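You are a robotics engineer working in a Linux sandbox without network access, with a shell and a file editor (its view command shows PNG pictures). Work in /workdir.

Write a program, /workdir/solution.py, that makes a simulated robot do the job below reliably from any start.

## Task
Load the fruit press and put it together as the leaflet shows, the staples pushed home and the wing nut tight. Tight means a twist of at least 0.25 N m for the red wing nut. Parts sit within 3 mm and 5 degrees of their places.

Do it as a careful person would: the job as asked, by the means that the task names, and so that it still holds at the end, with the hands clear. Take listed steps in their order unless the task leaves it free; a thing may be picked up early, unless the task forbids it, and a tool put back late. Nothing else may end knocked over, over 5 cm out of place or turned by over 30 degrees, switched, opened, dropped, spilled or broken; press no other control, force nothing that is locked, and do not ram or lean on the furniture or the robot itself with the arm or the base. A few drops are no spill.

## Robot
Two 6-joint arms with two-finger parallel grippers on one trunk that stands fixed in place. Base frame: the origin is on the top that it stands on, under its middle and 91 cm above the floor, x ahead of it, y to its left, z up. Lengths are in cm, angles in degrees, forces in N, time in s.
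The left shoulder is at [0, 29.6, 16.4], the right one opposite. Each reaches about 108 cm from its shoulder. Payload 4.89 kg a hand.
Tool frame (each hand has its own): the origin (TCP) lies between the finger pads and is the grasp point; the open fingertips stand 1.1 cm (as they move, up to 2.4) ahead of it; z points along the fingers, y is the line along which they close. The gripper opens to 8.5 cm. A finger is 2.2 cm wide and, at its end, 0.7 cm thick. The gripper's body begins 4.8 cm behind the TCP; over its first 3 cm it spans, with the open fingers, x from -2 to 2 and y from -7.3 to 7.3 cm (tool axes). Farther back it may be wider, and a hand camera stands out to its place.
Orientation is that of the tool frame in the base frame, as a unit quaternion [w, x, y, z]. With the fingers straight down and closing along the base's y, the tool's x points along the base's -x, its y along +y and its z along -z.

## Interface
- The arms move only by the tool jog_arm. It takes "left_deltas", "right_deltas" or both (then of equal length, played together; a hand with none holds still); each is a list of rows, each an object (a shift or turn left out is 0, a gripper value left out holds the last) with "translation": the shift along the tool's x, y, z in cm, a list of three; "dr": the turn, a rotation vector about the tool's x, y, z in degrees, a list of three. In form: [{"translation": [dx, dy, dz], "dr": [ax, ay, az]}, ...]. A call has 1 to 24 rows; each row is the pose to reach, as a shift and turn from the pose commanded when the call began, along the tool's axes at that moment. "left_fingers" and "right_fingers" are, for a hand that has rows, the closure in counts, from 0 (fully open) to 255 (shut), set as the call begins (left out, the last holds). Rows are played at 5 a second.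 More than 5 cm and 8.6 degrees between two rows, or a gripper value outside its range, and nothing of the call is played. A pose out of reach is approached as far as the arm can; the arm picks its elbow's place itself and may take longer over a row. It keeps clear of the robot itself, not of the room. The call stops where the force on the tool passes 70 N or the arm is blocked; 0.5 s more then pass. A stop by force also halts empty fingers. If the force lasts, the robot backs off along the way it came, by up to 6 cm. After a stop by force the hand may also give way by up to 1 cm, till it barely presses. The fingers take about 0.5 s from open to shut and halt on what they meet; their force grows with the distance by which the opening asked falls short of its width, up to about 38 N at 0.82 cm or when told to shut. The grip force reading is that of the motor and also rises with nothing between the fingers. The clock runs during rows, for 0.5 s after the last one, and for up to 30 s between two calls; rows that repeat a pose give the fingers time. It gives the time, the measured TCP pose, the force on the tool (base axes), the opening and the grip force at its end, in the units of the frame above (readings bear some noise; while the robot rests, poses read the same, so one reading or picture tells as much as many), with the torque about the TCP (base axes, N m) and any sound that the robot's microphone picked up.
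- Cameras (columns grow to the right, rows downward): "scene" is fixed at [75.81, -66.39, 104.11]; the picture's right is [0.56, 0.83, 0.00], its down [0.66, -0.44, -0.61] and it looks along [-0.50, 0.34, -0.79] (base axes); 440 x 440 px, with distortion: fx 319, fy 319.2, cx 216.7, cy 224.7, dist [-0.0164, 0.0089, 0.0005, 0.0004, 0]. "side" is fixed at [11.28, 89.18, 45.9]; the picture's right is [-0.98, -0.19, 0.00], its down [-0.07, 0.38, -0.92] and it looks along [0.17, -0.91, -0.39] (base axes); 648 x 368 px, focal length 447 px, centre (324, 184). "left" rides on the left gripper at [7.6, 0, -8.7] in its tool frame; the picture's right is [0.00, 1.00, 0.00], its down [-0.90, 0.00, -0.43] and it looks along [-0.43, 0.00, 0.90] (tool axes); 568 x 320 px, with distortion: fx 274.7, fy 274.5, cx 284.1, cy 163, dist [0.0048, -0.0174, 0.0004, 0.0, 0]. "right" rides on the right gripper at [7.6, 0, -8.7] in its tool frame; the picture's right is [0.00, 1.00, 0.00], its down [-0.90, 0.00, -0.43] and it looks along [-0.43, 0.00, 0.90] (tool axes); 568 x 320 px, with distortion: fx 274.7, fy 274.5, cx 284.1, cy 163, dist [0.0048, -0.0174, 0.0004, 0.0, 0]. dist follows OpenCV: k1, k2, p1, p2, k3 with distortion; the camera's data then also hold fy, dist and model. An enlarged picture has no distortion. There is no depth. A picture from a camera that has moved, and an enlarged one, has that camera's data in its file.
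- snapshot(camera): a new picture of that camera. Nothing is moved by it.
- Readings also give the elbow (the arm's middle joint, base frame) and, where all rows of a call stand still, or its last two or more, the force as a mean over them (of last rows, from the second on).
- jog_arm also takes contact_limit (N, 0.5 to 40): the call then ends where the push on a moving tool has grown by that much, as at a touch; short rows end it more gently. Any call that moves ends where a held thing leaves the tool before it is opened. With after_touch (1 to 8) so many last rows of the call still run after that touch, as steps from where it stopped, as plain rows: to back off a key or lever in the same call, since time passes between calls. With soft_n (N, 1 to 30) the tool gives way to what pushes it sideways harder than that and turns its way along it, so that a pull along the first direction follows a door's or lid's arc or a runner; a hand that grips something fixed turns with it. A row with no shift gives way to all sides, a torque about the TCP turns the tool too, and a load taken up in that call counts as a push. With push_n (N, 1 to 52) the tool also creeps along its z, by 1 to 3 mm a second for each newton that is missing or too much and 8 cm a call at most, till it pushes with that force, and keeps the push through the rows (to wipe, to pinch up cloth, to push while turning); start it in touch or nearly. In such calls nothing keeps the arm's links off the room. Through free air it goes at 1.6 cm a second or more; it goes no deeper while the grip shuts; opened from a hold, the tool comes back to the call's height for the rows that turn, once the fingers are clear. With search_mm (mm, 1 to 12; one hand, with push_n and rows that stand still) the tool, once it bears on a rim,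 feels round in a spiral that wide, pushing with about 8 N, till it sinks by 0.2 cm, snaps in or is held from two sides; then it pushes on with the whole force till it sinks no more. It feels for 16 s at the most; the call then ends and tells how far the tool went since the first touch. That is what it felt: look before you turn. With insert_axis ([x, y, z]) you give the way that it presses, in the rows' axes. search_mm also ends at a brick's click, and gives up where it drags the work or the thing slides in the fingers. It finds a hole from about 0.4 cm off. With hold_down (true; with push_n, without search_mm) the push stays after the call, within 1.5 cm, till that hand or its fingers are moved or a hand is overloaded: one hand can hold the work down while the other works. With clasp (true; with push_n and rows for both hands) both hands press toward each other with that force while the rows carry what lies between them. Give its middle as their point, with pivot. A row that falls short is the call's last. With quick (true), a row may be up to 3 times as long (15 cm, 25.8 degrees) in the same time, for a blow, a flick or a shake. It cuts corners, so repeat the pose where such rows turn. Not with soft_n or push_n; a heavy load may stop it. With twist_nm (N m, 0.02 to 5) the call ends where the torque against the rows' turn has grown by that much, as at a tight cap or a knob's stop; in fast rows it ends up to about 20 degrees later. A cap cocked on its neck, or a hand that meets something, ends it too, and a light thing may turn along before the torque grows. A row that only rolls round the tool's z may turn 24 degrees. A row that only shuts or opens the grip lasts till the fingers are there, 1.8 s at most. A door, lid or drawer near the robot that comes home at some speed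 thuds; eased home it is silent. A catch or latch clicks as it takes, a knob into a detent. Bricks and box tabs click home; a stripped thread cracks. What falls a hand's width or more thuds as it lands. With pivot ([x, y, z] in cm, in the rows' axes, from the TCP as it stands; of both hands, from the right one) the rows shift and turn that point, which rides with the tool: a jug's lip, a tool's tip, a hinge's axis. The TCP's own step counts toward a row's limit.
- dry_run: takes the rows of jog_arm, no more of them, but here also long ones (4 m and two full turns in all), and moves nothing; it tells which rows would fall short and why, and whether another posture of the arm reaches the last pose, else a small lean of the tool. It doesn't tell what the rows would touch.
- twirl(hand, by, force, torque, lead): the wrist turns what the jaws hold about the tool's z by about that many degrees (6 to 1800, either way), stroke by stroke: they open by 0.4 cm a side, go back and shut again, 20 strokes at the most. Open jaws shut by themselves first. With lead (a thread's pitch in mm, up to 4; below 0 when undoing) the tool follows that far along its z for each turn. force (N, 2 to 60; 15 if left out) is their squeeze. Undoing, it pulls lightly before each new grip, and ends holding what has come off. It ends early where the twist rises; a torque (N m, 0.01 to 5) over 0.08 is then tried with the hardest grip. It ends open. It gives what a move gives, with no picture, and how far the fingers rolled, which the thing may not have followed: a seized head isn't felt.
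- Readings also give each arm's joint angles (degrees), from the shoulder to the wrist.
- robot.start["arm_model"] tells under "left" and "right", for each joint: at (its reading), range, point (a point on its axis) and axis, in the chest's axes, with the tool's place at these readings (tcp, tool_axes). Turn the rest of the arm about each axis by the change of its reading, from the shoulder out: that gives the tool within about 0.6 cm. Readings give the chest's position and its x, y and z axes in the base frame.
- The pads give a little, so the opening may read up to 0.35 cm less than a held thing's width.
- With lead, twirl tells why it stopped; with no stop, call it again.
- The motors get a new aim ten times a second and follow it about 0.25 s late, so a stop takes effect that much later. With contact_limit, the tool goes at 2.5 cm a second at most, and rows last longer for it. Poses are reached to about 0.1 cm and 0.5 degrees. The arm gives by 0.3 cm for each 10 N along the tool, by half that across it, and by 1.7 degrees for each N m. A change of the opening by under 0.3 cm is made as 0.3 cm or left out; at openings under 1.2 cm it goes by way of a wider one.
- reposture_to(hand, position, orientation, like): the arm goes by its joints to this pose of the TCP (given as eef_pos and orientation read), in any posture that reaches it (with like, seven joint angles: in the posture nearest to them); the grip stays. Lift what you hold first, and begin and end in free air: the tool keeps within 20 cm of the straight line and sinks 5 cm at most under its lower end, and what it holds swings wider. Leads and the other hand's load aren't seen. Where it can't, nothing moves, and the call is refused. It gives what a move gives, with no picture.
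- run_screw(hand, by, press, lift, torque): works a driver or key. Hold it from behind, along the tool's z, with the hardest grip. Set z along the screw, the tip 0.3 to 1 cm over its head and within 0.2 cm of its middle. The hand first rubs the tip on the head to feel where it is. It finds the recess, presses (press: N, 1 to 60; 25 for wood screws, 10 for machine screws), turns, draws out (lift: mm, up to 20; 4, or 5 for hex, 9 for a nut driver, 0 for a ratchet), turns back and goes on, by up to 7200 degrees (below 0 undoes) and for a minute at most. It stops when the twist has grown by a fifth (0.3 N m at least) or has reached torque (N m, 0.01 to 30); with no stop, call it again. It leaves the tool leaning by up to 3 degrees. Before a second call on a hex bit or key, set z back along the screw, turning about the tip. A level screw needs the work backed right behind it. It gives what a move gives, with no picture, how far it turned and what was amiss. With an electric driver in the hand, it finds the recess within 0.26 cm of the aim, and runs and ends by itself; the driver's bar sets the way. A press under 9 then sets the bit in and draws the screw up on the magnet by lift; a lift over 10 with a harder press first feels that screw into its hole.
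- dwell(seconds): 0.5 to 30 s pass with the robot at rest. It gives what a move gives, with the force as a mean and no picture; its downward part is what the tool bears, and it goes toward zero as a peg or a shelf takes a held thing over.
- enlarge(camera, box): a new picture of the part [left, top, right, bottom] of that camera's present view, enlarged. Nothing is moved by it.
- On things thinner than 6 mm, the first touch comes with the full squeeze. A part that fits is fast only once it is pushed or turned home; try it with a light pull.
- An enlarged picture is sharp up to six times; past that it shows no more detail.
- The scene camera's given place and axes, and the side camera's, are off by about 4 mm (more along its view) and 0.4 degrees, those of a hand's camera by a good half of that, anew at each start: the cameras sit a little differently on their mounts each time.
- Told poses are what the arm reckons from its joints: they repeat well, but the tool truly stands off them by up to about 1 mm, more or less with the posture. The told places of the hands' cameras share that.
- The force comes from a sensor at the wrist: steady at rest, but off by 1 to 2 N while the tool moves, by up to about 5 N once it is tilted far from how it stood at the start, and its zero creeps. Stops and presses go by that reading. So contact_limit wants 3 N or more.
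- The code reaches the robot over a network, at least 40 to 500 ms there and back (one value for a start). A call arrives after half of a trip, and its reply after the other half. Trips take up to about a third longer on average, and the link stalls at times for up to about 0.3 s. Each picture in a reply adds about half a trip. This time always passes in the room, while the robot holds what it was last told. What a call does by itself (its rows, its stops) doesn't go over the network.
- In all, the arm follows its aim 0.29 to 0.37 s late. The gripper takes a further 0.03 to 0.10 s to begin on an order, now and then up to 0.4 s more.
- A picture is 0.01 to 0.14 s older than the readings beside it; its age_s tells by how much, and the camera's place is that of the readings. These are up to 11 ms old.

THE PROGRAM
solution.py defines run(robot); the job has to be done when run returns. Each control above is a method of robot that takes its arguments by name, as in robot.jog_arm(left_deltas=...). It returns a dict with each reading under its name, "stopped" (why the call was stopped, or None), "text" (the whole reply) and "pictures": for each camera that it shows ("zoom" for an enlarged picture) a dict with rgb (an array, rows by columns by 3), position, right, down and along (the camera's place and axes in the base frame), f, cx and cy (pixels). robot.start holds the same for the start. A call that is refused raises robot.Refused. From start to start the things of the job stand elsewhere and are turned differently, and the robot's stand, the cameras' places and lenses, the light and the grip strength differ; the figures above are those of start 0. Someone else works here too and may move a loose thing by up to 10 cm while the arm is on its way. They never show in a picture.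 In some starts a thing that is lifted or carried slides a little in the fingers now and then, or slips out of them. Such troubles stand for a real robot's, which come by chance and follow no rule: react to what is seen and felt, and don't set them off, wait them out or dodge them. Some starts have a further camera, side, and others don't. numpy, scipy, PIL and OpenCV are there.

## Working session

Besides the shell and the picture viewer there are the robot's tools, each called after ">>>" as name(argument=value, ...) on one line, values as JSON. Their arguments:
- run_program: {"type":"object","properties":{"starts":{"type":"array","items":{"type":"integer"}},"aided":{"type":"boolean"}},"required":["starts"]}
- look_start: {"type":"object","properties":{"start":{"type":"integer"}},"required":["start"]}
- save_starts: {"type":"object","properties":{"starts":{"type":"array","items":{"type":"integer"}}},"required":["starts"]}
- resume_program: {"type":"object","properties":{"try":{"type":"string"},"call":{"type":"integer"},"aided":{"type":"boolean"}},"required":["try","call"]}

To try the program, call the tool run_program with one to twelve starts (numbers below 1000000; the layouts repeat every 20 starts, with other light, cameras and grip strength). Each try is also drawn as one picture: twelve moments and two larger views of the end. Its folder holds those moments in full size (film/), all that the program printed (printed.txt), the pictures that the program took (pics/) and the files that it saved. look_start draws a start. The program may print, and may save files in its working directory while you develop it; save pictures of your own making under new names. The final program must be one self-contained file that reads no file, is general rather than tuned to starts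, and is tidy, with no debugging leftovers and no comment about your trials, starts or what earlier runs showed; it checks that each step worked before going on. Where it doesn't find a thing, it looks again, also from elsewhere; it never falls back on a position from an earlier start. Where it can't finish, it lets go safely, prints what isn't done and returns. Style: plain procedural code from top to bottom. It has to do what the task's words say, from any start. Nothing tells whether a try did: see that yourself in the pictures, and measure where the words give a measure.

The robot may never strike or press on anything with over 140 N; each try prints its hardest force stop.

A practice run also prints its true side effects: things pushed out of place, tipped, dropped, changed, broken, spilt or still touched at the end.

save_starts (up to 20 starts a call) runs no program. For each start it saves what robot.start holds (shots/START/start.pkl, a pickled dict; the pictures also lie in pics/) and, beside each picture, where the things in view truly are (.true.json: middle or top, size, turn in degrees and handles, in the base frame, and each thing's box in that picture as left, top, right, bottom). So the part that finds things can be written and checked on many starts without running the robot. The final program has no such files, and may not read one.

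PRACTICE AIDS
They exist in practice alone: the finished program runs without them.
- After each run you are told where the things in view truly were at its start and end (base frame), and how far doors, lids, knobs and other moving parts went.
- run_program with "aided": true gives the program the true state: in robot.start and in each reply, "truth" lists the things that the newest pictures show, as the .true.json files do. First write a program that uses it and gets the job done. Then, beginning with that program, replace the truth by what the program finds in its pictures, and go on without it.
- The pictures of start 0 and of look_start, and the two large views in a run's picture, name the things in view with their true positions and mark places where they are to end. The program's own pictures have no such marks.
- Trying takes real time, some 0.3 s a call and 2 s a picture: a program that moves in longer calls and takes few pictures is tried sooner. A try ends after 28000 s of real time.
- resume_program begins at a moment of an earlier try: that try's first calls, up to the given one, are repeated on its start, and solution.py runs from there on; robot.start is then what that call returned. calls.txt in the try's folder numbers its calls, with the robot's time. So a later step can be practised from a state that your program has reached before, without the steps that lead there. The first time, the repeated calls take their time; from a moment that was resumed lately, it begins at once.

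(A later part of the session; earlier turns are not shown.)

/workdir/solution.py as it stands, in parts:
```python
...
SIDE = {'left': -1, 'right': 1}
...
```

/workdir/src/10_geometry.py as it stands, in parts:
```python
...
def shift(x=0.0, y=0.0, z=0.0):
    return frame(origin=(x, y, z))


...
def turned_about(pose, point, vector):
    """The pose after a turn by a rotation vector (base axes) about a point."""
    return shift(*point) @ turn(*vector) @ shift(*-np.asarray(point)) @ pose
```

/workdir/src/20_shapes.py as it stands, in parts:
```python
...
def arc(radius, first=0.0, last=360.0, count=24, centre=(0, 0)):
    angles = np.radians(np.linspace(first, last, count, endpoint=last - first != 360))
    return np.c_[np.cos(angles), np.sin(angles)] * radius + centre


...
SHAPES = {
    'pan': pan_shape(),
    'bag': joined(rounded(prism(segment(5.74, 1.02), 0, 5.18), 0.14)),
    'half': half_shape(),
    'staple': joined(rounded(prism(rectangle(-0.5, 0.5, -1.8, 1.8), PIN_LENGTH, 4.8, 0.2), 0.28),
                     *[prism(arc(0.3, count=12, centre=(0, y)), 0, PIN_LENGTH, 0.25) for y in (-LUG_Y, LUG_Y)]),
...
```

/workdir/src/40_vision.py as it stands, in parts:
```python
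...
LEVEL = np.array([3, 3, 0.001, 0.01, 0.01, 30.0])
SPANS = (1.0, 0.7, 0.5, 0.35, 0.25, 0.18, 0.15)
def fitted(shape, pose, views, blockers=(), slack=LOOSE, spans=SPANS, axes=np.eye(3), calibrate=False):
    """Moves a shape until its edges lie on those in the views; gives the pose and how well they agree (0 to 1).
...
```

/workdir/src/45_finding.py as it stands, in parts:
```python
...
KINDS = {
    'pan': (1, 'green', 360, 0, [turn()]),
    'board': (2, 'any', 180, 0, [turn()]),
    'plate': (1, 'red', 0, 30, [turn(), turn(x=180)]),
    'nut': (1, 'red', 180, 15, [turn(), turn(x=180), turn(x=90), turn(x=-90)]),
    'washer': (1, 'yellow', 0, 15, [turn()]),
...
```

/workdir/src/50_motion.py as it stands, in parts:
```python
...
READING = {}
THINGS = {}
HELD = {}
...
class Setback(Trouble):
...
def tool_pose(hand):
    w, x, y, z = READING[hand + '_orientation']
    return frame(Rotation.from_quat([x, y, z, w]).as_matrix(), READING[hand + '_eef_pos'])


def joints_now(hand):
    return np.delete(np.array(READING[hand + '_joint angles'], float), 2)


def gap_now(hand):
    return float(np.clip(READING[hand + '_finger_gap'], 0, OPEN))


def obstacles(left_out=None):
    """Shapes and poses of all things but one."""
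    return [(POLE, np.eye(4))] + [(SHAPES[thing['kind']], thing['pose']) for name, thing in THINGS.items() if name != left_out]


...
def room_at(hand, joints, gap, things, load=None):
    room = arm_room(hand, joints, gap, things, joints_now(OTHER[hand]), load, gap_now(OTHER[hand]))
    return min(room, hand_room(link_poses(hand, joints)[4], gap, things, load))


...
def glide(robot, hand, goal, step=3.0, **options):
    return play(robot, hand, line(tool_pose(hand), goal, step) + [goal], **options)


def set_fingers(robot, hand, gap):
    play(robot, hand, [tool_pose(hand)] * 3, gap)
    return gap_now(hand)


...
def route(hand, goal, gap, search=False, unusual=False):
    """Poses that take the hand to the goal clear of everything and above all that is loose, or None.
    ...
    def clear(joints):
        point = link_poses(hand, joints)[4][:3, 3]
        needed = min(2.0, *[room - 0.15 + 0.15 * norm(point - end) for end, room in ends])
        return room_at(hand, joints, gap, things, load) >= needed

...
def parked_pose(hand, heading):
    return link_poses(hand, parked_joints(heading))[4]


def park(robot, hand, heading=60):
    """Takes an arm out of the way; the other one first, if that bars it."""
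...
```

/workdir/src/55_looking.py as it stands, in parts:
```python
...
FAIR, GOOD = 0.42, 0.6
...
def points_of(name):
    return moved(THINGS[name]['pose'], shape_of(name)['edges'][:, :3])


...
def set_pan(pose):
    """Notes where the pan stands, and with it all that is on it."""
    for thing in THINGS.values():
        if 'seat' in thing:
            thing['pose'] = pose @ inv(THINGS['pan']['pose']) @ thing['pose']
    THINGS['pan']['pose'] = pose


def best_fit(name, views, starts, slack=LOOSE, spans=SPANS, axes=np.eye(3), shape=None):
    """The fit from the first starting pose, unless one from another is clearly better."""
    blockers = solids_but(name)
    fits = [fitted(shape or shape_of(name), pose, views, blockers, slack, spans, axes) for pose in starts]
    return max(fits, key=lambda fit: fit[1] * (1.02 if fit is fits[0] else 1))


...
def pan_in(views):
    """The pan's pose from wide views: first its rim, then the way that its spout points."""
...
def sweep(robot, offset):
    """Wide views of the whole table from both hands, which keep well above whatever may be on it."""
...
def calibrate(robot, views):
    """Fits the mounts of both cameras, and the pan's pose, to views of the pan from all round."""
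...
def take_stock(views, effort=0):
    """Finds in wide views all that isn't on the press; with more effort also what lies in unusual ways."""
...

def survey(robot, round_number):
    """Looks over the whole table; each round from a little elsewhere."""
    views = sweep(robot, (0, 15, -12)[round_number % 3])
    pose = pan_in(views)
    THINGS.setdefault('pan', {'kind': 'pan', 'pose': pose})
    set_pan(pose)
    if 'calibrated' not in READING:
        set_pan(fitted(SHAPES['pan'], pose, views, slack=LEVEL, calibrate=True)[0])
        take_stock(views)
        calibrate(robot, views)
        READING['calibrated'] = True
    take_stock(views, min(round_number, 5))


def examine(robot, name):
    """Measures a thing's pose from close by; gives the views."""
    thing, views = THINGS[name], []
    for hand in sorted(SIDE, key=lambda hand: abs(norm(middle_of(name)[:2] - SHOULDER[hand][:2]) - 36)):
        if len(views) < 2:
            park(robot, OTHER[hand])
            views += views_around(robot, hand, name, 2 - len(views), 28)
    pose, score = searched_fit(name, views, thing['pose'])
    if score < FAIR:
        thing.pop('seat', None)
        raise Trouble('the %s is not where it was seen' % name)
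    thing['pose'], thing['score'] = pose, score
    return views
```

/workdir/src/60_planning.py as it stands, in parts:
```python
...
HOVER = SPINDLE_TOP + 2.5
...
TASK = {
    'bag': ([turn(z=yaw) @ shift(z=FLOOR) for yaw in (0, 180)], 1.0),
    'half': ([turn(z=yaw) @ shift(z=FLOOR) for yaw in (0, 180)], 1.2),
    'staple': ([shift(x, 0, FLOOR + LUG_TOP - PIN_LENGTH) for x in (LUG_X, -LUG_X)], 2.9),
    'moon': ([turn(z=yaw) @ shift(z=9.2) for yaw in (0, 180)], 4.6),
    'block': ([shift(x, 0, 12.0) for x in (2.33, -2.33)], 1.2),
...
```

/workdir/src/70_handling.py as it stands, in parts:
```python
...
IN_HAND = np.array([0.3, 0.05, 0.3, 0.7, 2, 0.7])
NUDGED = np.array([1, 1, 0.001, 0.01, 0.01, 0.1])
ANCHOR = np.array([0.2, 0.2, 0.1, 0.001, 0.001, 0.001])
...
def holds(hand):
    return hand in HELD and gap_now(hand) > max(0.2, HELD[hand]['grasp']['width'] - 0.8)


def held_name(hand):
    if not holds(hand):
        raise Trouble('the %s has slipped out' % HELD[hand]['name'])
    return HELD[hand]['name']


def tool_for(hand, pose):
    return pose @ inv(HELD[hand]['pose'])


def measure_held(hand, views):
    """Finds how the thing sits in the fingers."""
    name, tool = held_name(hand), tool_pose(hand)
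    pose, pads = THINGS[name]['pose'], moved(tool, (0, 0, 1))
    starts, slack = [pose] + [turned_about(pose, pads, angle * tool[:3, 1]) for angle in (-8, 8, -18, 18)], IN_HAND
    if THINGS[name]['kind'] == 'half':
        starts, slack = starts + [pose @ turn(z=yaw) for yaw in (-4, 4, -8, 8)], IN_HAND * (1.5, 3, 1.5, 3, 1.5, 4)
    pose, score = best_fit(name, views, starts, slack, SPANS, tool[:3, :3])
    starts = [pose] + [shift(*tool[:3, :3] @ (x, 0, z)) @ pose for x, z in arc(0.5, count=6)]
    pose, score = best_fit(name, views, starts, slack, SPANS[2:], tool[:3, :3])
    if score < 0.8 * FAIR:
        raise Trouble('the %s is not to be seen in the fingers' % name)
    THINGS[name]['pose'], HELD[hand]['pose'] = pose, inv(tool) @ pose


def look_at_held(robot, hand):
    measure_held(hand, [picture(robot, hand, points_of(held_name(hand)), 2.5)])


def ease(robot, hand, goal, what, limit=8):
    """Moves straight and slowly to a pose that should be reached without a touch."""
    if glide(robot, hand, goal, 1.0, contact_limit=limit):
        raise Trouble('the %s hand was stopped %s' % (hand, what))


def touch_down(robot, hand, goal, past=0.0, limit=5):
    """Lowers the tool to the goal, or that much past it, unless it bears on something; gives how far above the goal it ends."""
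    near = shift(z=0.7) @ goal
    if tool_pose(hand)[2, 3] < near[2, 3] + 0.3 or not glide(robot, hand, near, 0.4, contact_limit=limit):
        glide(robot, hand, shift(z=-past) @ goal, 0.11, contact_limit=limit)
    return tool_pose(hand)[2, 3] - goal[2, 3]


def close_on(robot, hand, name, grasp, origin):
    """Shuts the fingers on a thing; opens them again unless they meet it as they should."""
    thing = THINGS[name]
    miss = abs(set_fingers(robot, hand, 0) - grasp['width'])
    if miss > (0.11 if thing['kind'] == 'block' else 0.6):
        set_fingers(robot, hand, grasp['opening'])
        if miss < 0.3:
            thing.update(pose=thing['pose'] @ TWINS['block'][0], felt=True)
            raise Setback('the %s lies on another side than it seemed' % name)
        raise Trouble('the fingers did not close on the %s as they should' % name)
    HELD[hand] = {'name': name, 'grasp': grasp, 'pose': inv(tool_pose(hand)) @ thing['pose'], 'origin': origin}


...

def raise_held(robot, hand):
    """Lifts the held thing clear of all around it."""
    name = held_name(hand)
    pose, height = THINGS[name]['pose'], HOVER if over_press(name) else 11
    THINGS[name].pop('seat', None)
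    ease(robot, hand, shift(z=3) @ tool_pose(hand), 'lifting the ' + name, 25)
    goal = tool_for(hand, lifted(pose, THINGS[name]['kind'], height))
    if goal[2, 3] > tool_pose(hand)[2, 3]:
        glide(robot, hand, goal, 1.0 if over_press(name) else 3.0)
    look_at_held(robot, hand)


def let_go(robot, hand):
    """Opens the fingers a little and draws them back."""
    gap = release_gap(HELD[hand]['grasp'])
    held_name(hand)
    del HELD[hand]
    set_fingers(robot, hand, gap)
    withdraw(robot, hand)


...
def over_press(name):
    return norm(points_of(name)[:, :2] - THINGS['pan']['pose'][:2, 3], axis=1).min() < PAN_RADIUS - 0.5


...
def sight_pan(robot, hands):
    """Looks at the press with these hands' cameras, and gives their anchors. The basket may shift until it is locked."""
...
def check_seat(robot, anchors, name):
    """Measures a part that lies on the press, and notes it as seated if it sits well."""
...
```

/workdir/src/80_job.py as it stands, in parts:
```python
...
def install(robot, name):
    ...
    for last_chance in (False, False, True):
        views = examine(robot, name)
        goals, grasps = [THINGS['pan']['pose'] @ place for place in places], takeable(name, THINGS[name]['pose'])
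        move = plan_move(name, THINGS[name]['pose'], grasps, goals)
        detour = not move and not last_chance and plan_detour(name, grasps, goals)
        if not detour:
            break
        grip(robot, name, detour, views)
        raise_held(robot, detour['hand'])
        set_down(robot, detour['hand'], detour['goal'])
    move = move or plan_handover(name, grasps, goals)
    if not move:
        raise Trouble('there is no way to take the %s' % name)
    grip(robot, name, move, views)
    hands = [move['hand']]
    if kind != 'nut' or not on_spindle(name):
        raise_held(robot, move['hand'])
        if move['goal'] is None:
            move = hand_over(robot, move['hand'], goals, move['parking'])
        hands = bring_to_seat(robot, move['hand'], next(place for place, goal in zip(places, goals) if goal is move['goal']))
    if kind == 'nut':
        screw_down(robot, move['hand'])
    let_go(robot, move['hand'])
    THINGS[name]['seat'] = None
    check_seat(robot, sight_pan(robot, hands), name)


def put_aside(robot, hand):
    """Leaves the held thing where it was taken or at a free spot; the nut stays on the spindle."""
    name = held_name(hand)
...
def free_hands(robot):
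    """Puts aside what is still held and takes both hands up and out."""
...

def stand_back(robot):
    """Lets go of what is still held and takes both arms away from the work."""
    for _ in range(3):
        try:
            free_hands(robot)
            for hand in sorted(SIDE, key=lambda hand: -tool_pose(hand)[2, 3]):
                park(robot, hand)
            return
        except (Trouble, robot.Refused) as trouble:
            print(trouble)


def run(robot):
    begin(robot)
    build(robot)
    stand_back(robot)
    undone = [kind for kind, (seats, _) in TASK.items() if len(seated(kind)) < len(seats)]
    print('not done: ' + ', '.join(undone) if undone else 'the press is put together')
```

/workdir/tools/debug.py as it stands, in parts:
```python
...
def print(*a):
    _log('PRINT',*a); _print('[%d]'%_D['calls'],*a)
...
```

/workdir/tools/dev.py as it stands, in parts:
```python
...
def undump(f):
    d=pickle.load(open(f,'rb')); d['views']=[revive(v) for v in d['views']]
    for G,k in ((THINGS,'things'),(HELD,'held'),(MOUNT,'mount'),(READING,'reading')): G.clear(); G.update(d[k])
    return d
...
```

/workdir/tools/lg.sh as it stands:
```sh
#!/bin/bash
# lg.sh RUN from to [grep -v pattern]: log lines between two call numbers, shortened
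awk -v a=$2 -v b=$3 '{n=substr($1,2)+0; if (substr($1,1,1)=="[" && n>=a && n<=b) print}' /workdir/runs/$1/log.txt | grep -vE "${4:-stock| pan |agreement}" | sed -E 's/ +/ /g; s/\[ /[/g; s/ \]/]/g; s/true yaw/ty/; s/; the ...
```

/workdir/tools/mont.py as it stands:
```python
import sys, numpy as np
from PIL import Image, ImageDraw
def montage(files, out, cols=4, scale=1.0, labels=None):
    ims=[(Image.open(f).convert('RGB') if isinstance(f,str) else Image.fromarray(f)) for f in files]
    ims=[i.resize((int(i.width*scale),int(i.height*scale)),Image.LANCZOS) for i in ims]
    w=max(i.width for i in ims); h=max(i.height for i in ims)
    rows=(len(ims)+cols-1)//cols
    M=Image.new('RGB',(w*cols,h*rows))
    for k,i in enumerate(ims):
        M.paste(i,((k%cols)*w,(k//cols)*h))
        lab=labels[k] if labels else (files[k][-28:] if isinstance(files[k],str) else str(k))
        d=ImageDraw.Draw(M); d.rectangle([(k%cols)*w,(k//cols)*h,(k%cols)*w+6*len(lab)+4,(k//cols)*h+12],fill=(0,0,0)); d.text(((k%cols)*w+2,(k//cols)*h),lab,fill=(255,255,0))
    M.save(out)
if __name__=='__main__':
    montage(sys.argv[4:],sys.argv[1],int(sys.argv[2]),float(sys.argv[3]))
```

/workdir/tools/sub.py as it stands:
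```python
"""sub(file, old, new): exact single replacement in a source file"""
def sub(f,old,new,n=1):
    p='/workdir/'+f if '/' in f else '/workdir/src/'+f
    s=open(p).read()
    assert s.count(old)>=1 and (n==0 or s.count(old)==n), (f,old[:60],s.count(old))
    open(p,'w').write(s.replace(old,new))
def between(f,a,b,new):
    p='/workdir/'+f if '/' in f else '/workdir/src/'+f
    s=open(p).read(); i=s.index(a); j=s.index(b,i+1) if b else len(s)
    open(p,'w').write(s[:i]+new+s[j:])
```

View /workdir/v/a.png

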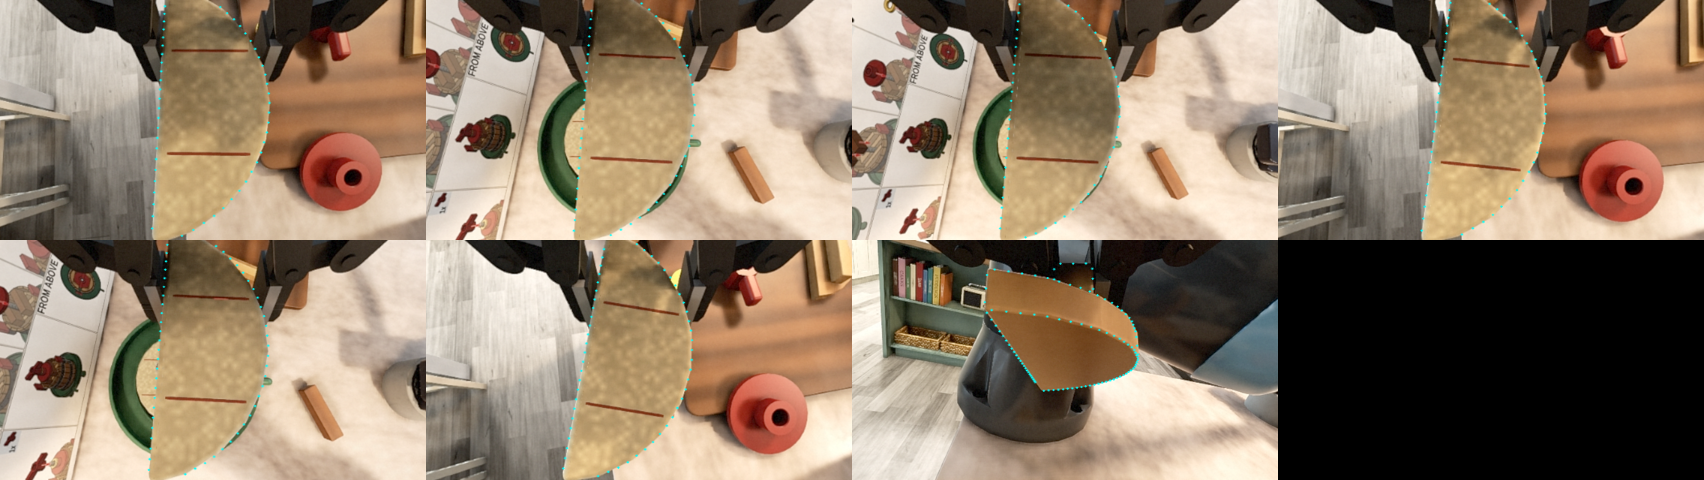

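```bash
cd /workdir; cat > /tmp/e.py <<'E'
exec(open('/workdir/tools/sub.py').read())
sub('70_handling.py',"NUDGED =","SLID = np.array([1, 0.3, 1, 5, 12, 6])\nNUDGED =")
sub('70_handling.py','''    pose, score = best_fit(name, views, starts, slack, SPANS[2:], tool[:3, :3])
    if score < 0.8 * FAIR:
''','''    pose, score = best_fit(name, views, starts, slack, SPANS[2:], tool[:3, :3])
    if score < GOOD + 0.08:
        turns = [(0, angle, 0) for angle in range(-90, 91, 15)] + [(x, 0, z) for x, z in arc(10, count=4)]
        starts = [pose] + [turned_about(THINGS[name]['pose'], pads, tool[:3, :3] @ vector) for vector in turns]
        starts += [shift(*tool[:3, :3] @ (x, 0, z)) @ THINGS[name]['pose'] for x, z in arc(1.2, count=6)]
        slid, _ = best_fit(name, views, starts, SLID, SPANS, tool[:3, :3])
        slid, better = best_fit(name, views, [slid], SLID, SPANS[2:], tool[:3, :3])
        if better > max(1.08 * score, FAIR):
            pose, score = slid, better
    if score < 0.8 * FAIR:
''')
sub('70_handling.py','''def ease(robot''','''def glance_at_held(robot, hand):
    """Like look_at_held, where the step has to go on even if the thing doesn't show well."""
    try:
        look_at_held(robot, hand)
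    except Trouble as trouble:
        print(trouble)


def ease(robot''')
between('70_handling.py',"def raise_held(","def let_go(",'''def raise_held(robot, hand):
    """Lifts the held thing clear of all around it."""
    name, start = held_name(hand), tool_pose(hand)
    rise, step = (HOVER, 1.0) if over_press(name) else (11, 3.0)
    rise -= points_of(name)[:, 2].min()
    THINGS[name].pop('seat', None)
    if rise > 0.5:
        ease(robot, hand, shift(z=min(rise, 3)) @ start, 'lifting the ' + name, 25)
    if rise > 3:
        glide(robot, hand, shift(z=rise) @ start, step)


''')
sub('70_handling.py','''    look_at_held(robot, hand)
    touch_down(robot, hand, tool_for(hand, goal), 0.3)
''','''    glance_at_held(robot, hand)
    held_name(hand)
    touch_down(robot, hand, tool_for(hand, goal), 0.3)
''')
sub('70_handling.py','''        set_fingers(robot, hand, grasp['opening'])
        raise
    READING['tried'].pop()
''','''        set_fingers(robot, hand, grasp['opening'])
        raise
''')
sub('80_job.py','''        raise_held(robot, detour['hand'])
''','''        raise_held(robot, detour['hand'])
        glance_at_held(robot, detour['hand'])
''')
sub('80_job.py','''        raise_held(robot, move['hand'])
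''','''        raise_held(robot, move['hand'])
        look_at_held(robot, move['hand'])
''')
sub('80_job.py','''    check_seat(robot, sight_pan(robot, hands), name)


def put_aside''','''    check_seat(robot, sight_pan(robot, hands), name)
    READING['tried'].clear()


def put_aside''')
sub('80_job.py','''    raise_held(robot, hand)
    origin, holding =''','''    raise_held(robot, hand)
    glance_at_held(robot, hand)
    origin, holding =''')
between('80_job.py',"def stand_back(","def run(",'''def stand_back(robot):
    """Lets go of what is still held, in the end right below where it is, and takes both arms away from the work."""
    for attempt in range(4):
        try:
            for hand in [hand for hand in HELD if attempt > 1 and holds(hand)]:
                touch_down(robot, hand, shift(z=-points_of(held_name(hand))[:, 2].min()) @ tool_pose(hand))
                let_go(robot, hand)
            free_hands(robot)
            for hand in sorted(SIDE, key=lambda hand: -tool_pose(hand)[2, 3]):
                park(robot, hand)
            return
        except (Trouble, robot.Refused) as trouble:
            print(trouble)


''')
between('55_looking.py',"def survey(","def examine(",'''def survey(robot, round_number):
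    """Looks over the whole table, each round from a little elsewhere; twice if something is missing."""
    for number in (round_number, round_number + 1):
        views = sweep(robot, (0, 15, -12)[number % 3])
        pose = pan_in(views)
        if 'calibrated' not in READING or norm((pose - THINGS['pan']['pose'])[:2, 3]) > 0.5:
            THINGS.setdefault('pan', {'kind': 'pan', 'pose': pose})
            set_pan(fitted(SHAPES['pan'], pose, views, slack=LEVEL, calibrate='calibrated' not in READING)[0])
            take_stock(views)
            calibrate(robot, views)
            READING['calibrated'] = True
        take_stock(views, min(number, 5))
        kinds = [thing['kind'] for thing in THINGS.values()]
        if all(kinds.count(kind) == KINDS[kind][0] for kind in TASK):
            return


''')
E
python3 /tmp/e.py; cat tools/t_stock.py; cat tools/t_plan.py; tools/lg.sh 013_start59 0 420 ' pan |held|seat|touch|pushed|grip view' 170 | head -90
```

```text
"""t_stock.py [all] [filter]: take_stock on the saved first surveys"""
exec(open('/workdir/tools/dev.py').read())
from multiprocessing import Pool
cv2.setNumThreads(1)
if os.path.exists('/tmp/variant2.py'): exec(open('/tmp/variant2.py').read())
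def files():
    out=[]
    for r in sorted(glob.glob('/workdir/runs/*')):
        f=sorted(glob.glob(r+'/survey*.pkl'),key=lambda f:int(f.split('survey')[-1][:-4]))
        if len(f)>1 and int(f[1].split('survey')[-1][:-4])<75: out.append(f[1])
    return [f for f in out if len(sys.argv)<3 or any(x in f for x in sys.argv[2:])]
def loadsurvey(f):
    V,T,M,_=pickle.load(open(f,'rb')); THINGS.clear(); THINGS['pan']=T['pan']; MOUNT.update(M)
    return [revive(v) for v in V],truth(int(f.split('start')[1].split('/')[0]))
def one(f):
    V,T=loadsurvey(f); t0=time.time()
    take_stock(V,sys.argv[1]=='all'); out=[]; sc={}
    for t in T:
        k=t['kind']
        if k=='pan': continue
        c=[(norm(middle_of(n)-t['centre']),n) for n in THINGS if THINGS[n]['kind']==k]
        d,n=min(c) if c else (99,None)
        s=THINGS[n].get('score',0) if n else 0
        dt=abs(tilt_of(THINGS[n]['pose'])-t['tilt']) if n else 0
        if d>0.5 or dt>12 and k!='block': out.append('%s %.1f/%d(%.2f)'%(k,d,dt,s))
        else: sc[k]=min(sc.get(k,1),s)
    return '%s %2.0fs '%(f.split('/')[-2].replace('start',''),time.time()-t0)+' '.join('%s%02d'%(k[:2],100*sc.get(k,0)) for k in list(TASK)+['leaflet'])+' B%s '%[int(100*t['score']) for t in THINGS.values() if t['kind']=='board']+' | '.join(out)
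if __name__=='__main__':
    with Pool(2) as p: print('\n'.join(p.map(one,files(),1)))
"""t_plan.py [filter]: plans the whole job from the saved first surveys"""
exec(open('/workdir/tools/t_stock.py').read().split("def one(")[0])
def stock(f):
    c='/tmp/stock_%s.pkl'%f.split('/')[-2]
    if not os.path.exists(c):
        V,T=loadsurvey(f); take_stock(V); pickle.dump(THINGS,open(c,'wb'))
    T=pickle.load(open(c,'rb')); THINGS.clear(); THINGS.update(T); READING.update(tried=[],time=0)
def plan(name):
    kind=THINGS[name]['kind']; t0=time.time()
    taken=[THINGS[o]['seat'] for o in seated(kind)]
    places=[(n,seat@like) for n,seat in enumerate(TASK[kind][0]) if n not in taken for like in likes_of(kind)]
    goals,grasps=[THINGS['pan']['pose']@p for n,p in places],takeable(name,THINGS[name]['pose'])
    move=plan_move(name,THINGS[name]['pose'],grasps,goals); how=''
    if not move:
        d=plan_detour(name,grasps,goals)
        if d: how='DETOUR'; move=plan_move(name,d['goal'],takeable(name,d['goal']),goals)
        else:
            h=plan_handover(name,grasps,goals); how='HANDOVER' if h else 'NONE(%d grasps)'%len(grasps)
            if h: move=plan_passing(name,h['hand'],h['grasp'],goals,h['parking'])
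    i=next(i for i,g in enumerate(goals) if g is move['goal']) if move else 0
    return how,places[i][0],goals[i],time.time()-t0,move
def one(f):
    stock(f); out=[]; tt=0
    for kind in TASK:
        for name in sorted([n for n in THINGS if THINGS[n]['kind']==kind],key=lambda n:-THINGS[n]['score']):
            how,seat,goal,dt,move=plan(name); tt+=dt
            if how: out.append('%s %s %.0fs'%(name,how,dt))
            THINGS[name].update(pose=goal,seat=seat)
    return '%s %.0fs '%(f.split('/')[-2],tt)+' | '.join(out)
if __name__=='__main__':
    with Pool(2) as p: print('\n'.join(p.map(one,files(),1)))
[34 61s] stock leaflet 0.00 [63.68 3.74 13.25] yaw -88.9 tilt 0.0
[34 61s] stock board 1 0.46 [35.66 35.8 0.6] yaw 90.6 tilt 0.0
[34 61s] stock board 2 0.38 [33.18 -24.06 0.6] yaw 82.1 tilt 0.0
[34 61s] stock plate 0.43 [18.32 -33.88 2.73] yaw -2.7 tilt 2.7 | err [0.12 0.02 0.33] ty -21 tilt 0
[34 61s] stock nut 0.39 [31.17 -27.29 3.09] yaw 172.3 tilt 0.1 | err [0.07 0.01 0.39] ty -8 tilt 0
[34 61s] stock washer 0.43 [30.25 -33.98 2.56] yaw -0.3 tilt 1.1 | err [0.05 0.02 0.36] ty -98 tilt 0
[34 61s] stock staple 1 0.29 [25.44 40.22 3.99] yaw -87.6 tilt 0.8 | err [-0.16 0.02 -0.01] ty -89 tilt 0
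[34 61s] stock staple 2 0.29 [25.57 45.14 4.08] yaw 89.5 tilt 4.2 | err [0.07 -0.06 0.08] ty -89 tilt 0
[34 61s] stock moon 1 0.41 [14.7 3.06 1.44] yaw 128.3 tilt 1.8 | err [-0. -0.14 0.04] ty 127 tilt 0
[34 61s] stock moon 2 0.34 [25.61 -16.16 2.7] yaw 24.5 tilt 2.6 | err [0.01 -0.06 0.1] ty 25 tilt 0
[34 61s] stock bag 1 0.51 [36.02 -17.29 4.11] yaw -98.0 tilt 0.9 | err [0.02 0.01 0.31] ty -98 tilt 0
[34 61s] stock bag 2 0.40 [45.66 -15.01 4.13] yaw 65.5 tilt 1.7 | err [-0.04 -0.11 0.33] ty 65 tilt 0
[34 61s] stock half 1 0.38 [34.79 35.84 5.39] yaw -89.1 tilt 0.4 | err [0.09 0.04 -0.11] ty -89 tilt 0
[34 61s] stock block 1 0.45 [19.04 35.83 1.07] yaw 6.1 tilt 0.2 | err [0.04 0.03 -0.13] ty -174 tilt 0
[34 61s] stock block 2 0.45 [35.61 48.89 2.22] yaw 92.7 tilt 1.5 | err [0.01 0.09 -0.18] ty 93 tilt 0
[61 152s] mount left [-0. -0.06 0.23] [-0.1 -0.1 -0.18] right [0.09 -0.02 -0.02] [-0.09 -0.11 0.18]
[61 152s] stock leaflet 0.00 [63.9 3.65 13.25] yaw -89.2 tilt 0.0
[61 152s] stock board 1 0.52 [35.64 35.8 0.6] yaw 90.6 tilt 0.0
[61 152s] stock board 2 0.47 [33.22 -23.91 0.6] yaw 82.1 tilt 0.0
[61 152s] stock plate 0.60 [18.18 -33.91 2.38] yaw 2.6 tilt 1.3 | err [-0.02 -0.01 -0.02] ty -21 tilt 0
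[61 152s] stock nut 0.50 [31.14 -27.27 2.76] yaw 171.9 tilt 1.0 | err [0.04 0.03 0.06] ty -8 tilt 0
[61 152s] stock washer 0.55 [30.18 -34. 2.23] yaw 2.2 tilt 0.7 | err [-0.02 -0. 0.03] ty -98 tilt 0
[61 152s] stock staple 1 0.29 [25.66 45.11 4.16] yaw 89.8 tilt 5.5 | err [0.16 -0.09 0.16] ty -89 tilt 0
[61 152s] stock staple 2 0.23 [25.49 40.15 4.17] yaw -88.8 tilt 1.6 | err [-0.11 -0.05 0.17] ty -89 tilt 0
[61 152s] stock moon 1 0.51 [25.62 -16.06 2.65] yaw 24.4 tilt 0.5 | err [0.02 0.04 0.05] ty 25 tilt 0
[61 152s] stock moon 2 0.49 [14.7 3.17 1.41] yaw 127.7 tilt 1.2 | err [-0. -0.03 0.01] ty 127 tilt 0
[61 152s] stock bag 1 0.62 [36.03 -17.28 3.83] yaw -98.1 tilt 0.5 | err [0.03 0.02 0.03] ty -98 tilt 0
[61 152s] stock bag 2 0.48 [45.74 -14.94 3.81] yaw 65.5 tilt 1.2 | err [0.04 -0.04 0.01] ty 65 tilt 0
[61 152s] stock half 1 0.39 [34.78 35.79 5.5] yaw -89.3 tilt 0.4 | err [0.08 -0.01 -0.] ty -89 tilt 0
[61 152s] stock block 1 0.55 [35.55 48.77 2.38] yaw 92.9 tilt 0.5 | err [-0.05 -0.03 -0.02] ty 93 tilt 0
[61 152s] stock block 2 0.51 [19.05 35.79 1.18] yaw 6.0 tilt 0.7 | err [0.05 -0.01 -0.02] ty -174 tilt 0
[61 152s] === state bag 1
[68 202s] examine bag 1 2 0.77 [36.08 -17.22 3.73] yaw -98.2 tilt 0.6 | err [0.08 0.08 -0.07] ty -98 tilt 0
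[68 202s] take bag 1 right 60 tip [2.2 3.32 2.06] no 83 tilt 25 open 6.4
[101 254s] === state bag 2
[108 270s] examine bag 2 2 0.73 [45.75 -14.9 3.75] yaw 65.5 tilt 0.5 | err [0.05 -0. -0.05] ty 65 tilt 0
[108 270s] take bag 2 right 60 tip [-2.2 3.32 1.88] no 97 tilt 15 open 6.4
[141 324s] === state half 1
[147 340s] examine half 1 2 0.73 [34.8 35.79 5.4] yaw -89.2 tilt 0.3 | err [0.1 -0.01 -0.1] ty -89 tilt 0
[147 340s] take half 1 left 60 tip [1.86 6.26 6.45] no 128 tilt 30 open 2.6
[184 401s] PRINT a half is not to be seen
[221 477s] stock bag 1 0.76 [39.17 4.8 6.54] yaw -87.6 tilt 0.3 | err [0.07 -0.1 -0.06] ty -87 tilt 0
[221 477s] stock bag 2 0.79 [32.47 4.51 6.58] yaw 92.2 tilt 0.6 | err [0.07 0.01 -0.02] ty 93 tilt 0
[221 477s] stock half 1 0.74 [39.45 4.83 8.22] yaw -88.3 tilt 0.2 | err [0.15 -0.07 -0.08] ty -88 tilt 0
[221 477s] stock leaflet 0.00 [63.83 3.51 13.25] yaw -89.1 tilt 0.0
[221 477s] stock board 1 0.52 [35.66 35.82 0.6] yaw 90.6 tilt 0.0
[221 477s] stock board 2 0.49 [33.2 -23.92 0.6] yaw 82.0 tilt 0.0
[221 477s] stock plate 0.60 [18.19 -33.92 2.38] yaw 3.0 tilt 1.3 | err [-0.01 -0.02 -0.02] ty -21 tilt 0
[221 477s] stock nut 0.52 [31.16 -27.27 2.75] yaw 171.7 tilt 0.2 | err [0.06 0.03 0.05] ty -8 tilt 0
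[221 477s] stock washer 0.57 [30.18 -34. 2.21] yaw 3.6 tilt 1.4 | err [-0.02 -0. 0.01] ty -98 tilt 0
[221 477s] stock staple 1 0.34 [25.52 45.2 4.03] yaw 92.5 tilt 1.3 | err [0.02 -0. 0.03] ty -89 tilt 0
[221 477s] stock staple 2 0.28 [25.56 40.19 4.11] yaw -86.3 tilt 1.5 | err [-0.04 -0.01 0.11] ty -89 tilt 0
[221 477s] stock moon 1 0.51 [25.62 -16.07 2.6] yaw 24.6 tilt 0.4 | err [0.02 0.03 -0.] ty 25 tilt 0
[221 477s] stock moon 2 0.50 [14.71 3.18 1.42] yaw 127.4 tilt 1.2 | err [0.01 -0.02 0.02] ty 127 tilt 0
[221 477s] stock half 2 0.34 [49.63 36.1 5.26] yaw 172.6 tilt 8.8 | err [-0.17 0. 0.06] ty 173 tilt 8
[221 477s] stock block 1 0.53 [19.05 35.81 1.13] yaw 6.1 tilt 1.8 | err [0.05 0.01 -0.07] ty -174 tilt 0
[221 477s] stock block 2 0.50 [35.57 48.77 2.38] yaw 92.9 tilt 0.4 | err [-0.03 -0.03 -0.02] ty 93 tilt 0
[229 524s] === state half 2
[236 543s] examine half 2 2 0.77 [49.79 36.01 5.15] yaw 173.3 tilt 8.6 | err [-0.01 -0.09 -0.05] ty 173 tilt 8
[236 543s] take half 2 left 60 tip [-1.86 6.26 6.45] no 181 tilt 24 open 2.6
[270 600s] === state staple 1
[279 624s] examine staple 1 2 0.79 [25.52 45.15 3.96] yaw 90.9 tilt 0.8 | err [0.02 -0.05 -0.04] ty -89 tilt 0
[279 624s] take staple 1 left 60 tip [0. 0.13 3.83] no 11 tilt 15 open 2.8
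[307 677s] STOP left the force on the tool changed by as much as F [1.4, 0.5, 1.7] T [-0.01, 0.13, 0.0] gap 1.0
[314 684s] === state staple 2
[321 706s] examine staple 2 2 0.80 [25.57 40.15 3.97] yaw -88.7 tilt 0.5 | err [-0.03 -0.05 -0.03] ty -89 tilt 0
[321 706s] take staple 2 left 60 tip [0. -0.13 3.83] no 6 tilt 15 open 2.8
[350 763s] STOP left the force on the tool changed by as much as F [1.0, 0.0, 0.2] T [-0.02, 0.1, 0.03] gap 1.0
[357 770s] === state moon 1
[357 770s] travel failed [20.5 -3.4 111. 95.3 83.6 -156.9] [-60. -20. 100. 80. 90. -30.] [-2.68 51.71 17.63] time: 770.5 left_eef_pos: [37.34, 13.09, 21.32] left_orientat
[357 770s] PRINT there is no clear way for the left arm
[391 867s] stock bag 1 0.76 [39.12 4.81 6.54] yaw -87.6 tilt 0.3 | err [0.02 -0.09 -0.06] ty -87 tilt 0
[391 867s] stock bag 2 0.79 [32.43 4.52 6.58] yaw 92.2 tilt 0.6 | err [0.03 0.02 -0.02] ty 93 tilt 0
[391 867s] stock half 1 0.76 [39.43 4.79 8.16] yaw -88.0 tilt 0.3 | err [0.03 -0.01 -0.14] ty -88 tilt 0
[391 867s] stock staple 1 0.78 [36.12 -3.42 11.6] yaw 91.8 tilt 4.2 | err [0.12 -0.02 -0.1] ty -87 tilt 0
[391 867s] stock staple 2 0.81 [35.59 12.89 11.59] yaw -87.3 tilt 2.2 | err [0.19 -0.01 -0.11] ty -87 tilt 0
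[391 867s] stock half 2 0.78 [32.14 4.51 8.19] yaw 91.9 tilt 0.1 | err [-0.06 0.01 -0.11] ty 92 tilt 0
[391 867s] stock leaflet 0.00 [63.8 3.53 13.25] yaw -89.3 tilt 0.0
[391 867s] stock board 1 0.55 [35.64 35.79 0.6] yaw 90.6 tilt 0.0
[391 867s] stock board 2 0.51 [33.22 -23.94 0.6] yaw 82.0 tilt 0.0
[391 867s] stock plate 0.56 [18.16 -33.9 2.36] yaw -8.5 tilt 1.3 | err [-0.04 -0. -0.04] ty -21 tilt 0
[391 867s] stock nut 0.53 [31.13 -27.27 2.77] yaw 171.6 tilt 0.3 | err [0.03 0.03 0.07] ty -8 tilt 0
[391 867s] stock washer 0.59 [30.17 -34. 2.2] yaw 3.4 tilt 1.5 | err [-0.03 -0. 0.] ty -98 tilt 0
[391 867s] stock moon 1 0.51 [25.6 -16.07 2.66] yaw 24.5 tilt 0.5 | err [0. 0.03 0.06] ty 25 tilt 0
[391 867s] stock moon 2 0.48 [14.71 3.17 1.42] yaw 127.7 tilt 1.5 | err [0.01 -0.03 0.02] ty 127 tilt 0
[391 867s] stock block 1 0.49 [35.55 48.79 2.36] yaw 75.8 tilt 179.0 | err [-0.05 -0.01 -0.04] ty 93 tilt 0
[391 867s] stock block 2 0.49 [19.05 35.77 1.2] yaw 6.0 tilt 0.2 | err [0.05 -0.03 -0.] ty -174 tilt 0
[406 919s] === state moon 1
[406 919s] travel failed [11. 2.5 96.4 88.3 83.8 -149.4] [-60. -20. 100. 80. 90. -30.] [-13.43 47.3 11.6] time: 919.2 left_eef_pos: [48.09, 17.5, 27.35] left_orientation:
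[406 919s] PRINT there is no clear way for the left arm
```

```bash
cd /workdir; cat > /tmp/b.py <<'E'
exec(open('/workdir/tools/dev.py').read())
for f in ('f357_check_seat','f406_check_seat'):
    d=undump('runs/013_start59/%s.pkl'%f)
    print(joints_now('left'),joints_now('right'))
    for h in SIDE:
        t=time.time(); r=route(h,parked_pose(h,60),gap_now(h),True); print(h,r and len(r),'%.1fs'%(time.time()-t),room_at(h,joints_now(h),gap_now(h),obstacles()))
E
python3 /tmp/b.py; time python3 tools/t_plan.py x
```

```text
[  20.5   -3.4  111.    95.3   83.6 -156.9] [ 75.    6.   91.9 105.  114.1  73.5]
left None 17.9s 3.0
right 37 0.4s 3.0
[  11.     2.5   96.4   88.3   83.8 -149.4] [ 66.3  16.7  82.5  99.9 101.7  86.2]
left None 14.7s 0.7076730191362941
right 24 0.1s 0.7076730191362941
Still running in the background as job /tmp/bash_jobs.1000/625ca9df9c1d (pid 5110).
```

```bash
cat /tmp/bash_jobs.1000/625ca9df9c1d/stdout | tail -n +7; cat /tmp/bash_jobs.1000/625ca9df9c1d/stderr
```

```text
008_start0 60s moon 2 NONE(204 grasps) 37s
009_start21 28s 
009_start22 24s 
009_start32 26s 
010_start20 60s moon 1 NONE(204 grasps) 36s
010_start23 23s 
010_start26 34s staple 2 NONE(28 grasps) 1s | moon 2 DETOUR 9s
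010_start31 25s 
011_start20 60s moon 1 NONE(204 grasps) 36s
011_start24 29s block 1 HANDOVER 6s
011_start26 37s staple 2 NONE(28 grasps) 1s | moon 2 DETOUR 10s
011_start31 25s 
011_start37 26s 
011_start39 27s 
012_start55 29s 
012_start56 27s 
012_start58 50s moon 1 NONE(204 grasps) 25s
013_start45 56s moon 2 NONE(204 grasps) 31s
013_start46 33s staple 2 NONE(28 grasps) 1s | moon 2 DETOUR 9s
013_start47 23s 
013_start48 24s 
013_start49 54s moon 2 NONE(202 grasps) 31s
013_start50 31s block 2 HANDOVER 5s
013_start53 26s 
013_start59 25s 

real	11m10.170s
user	21m42.230s
sys	0m1.619s
```

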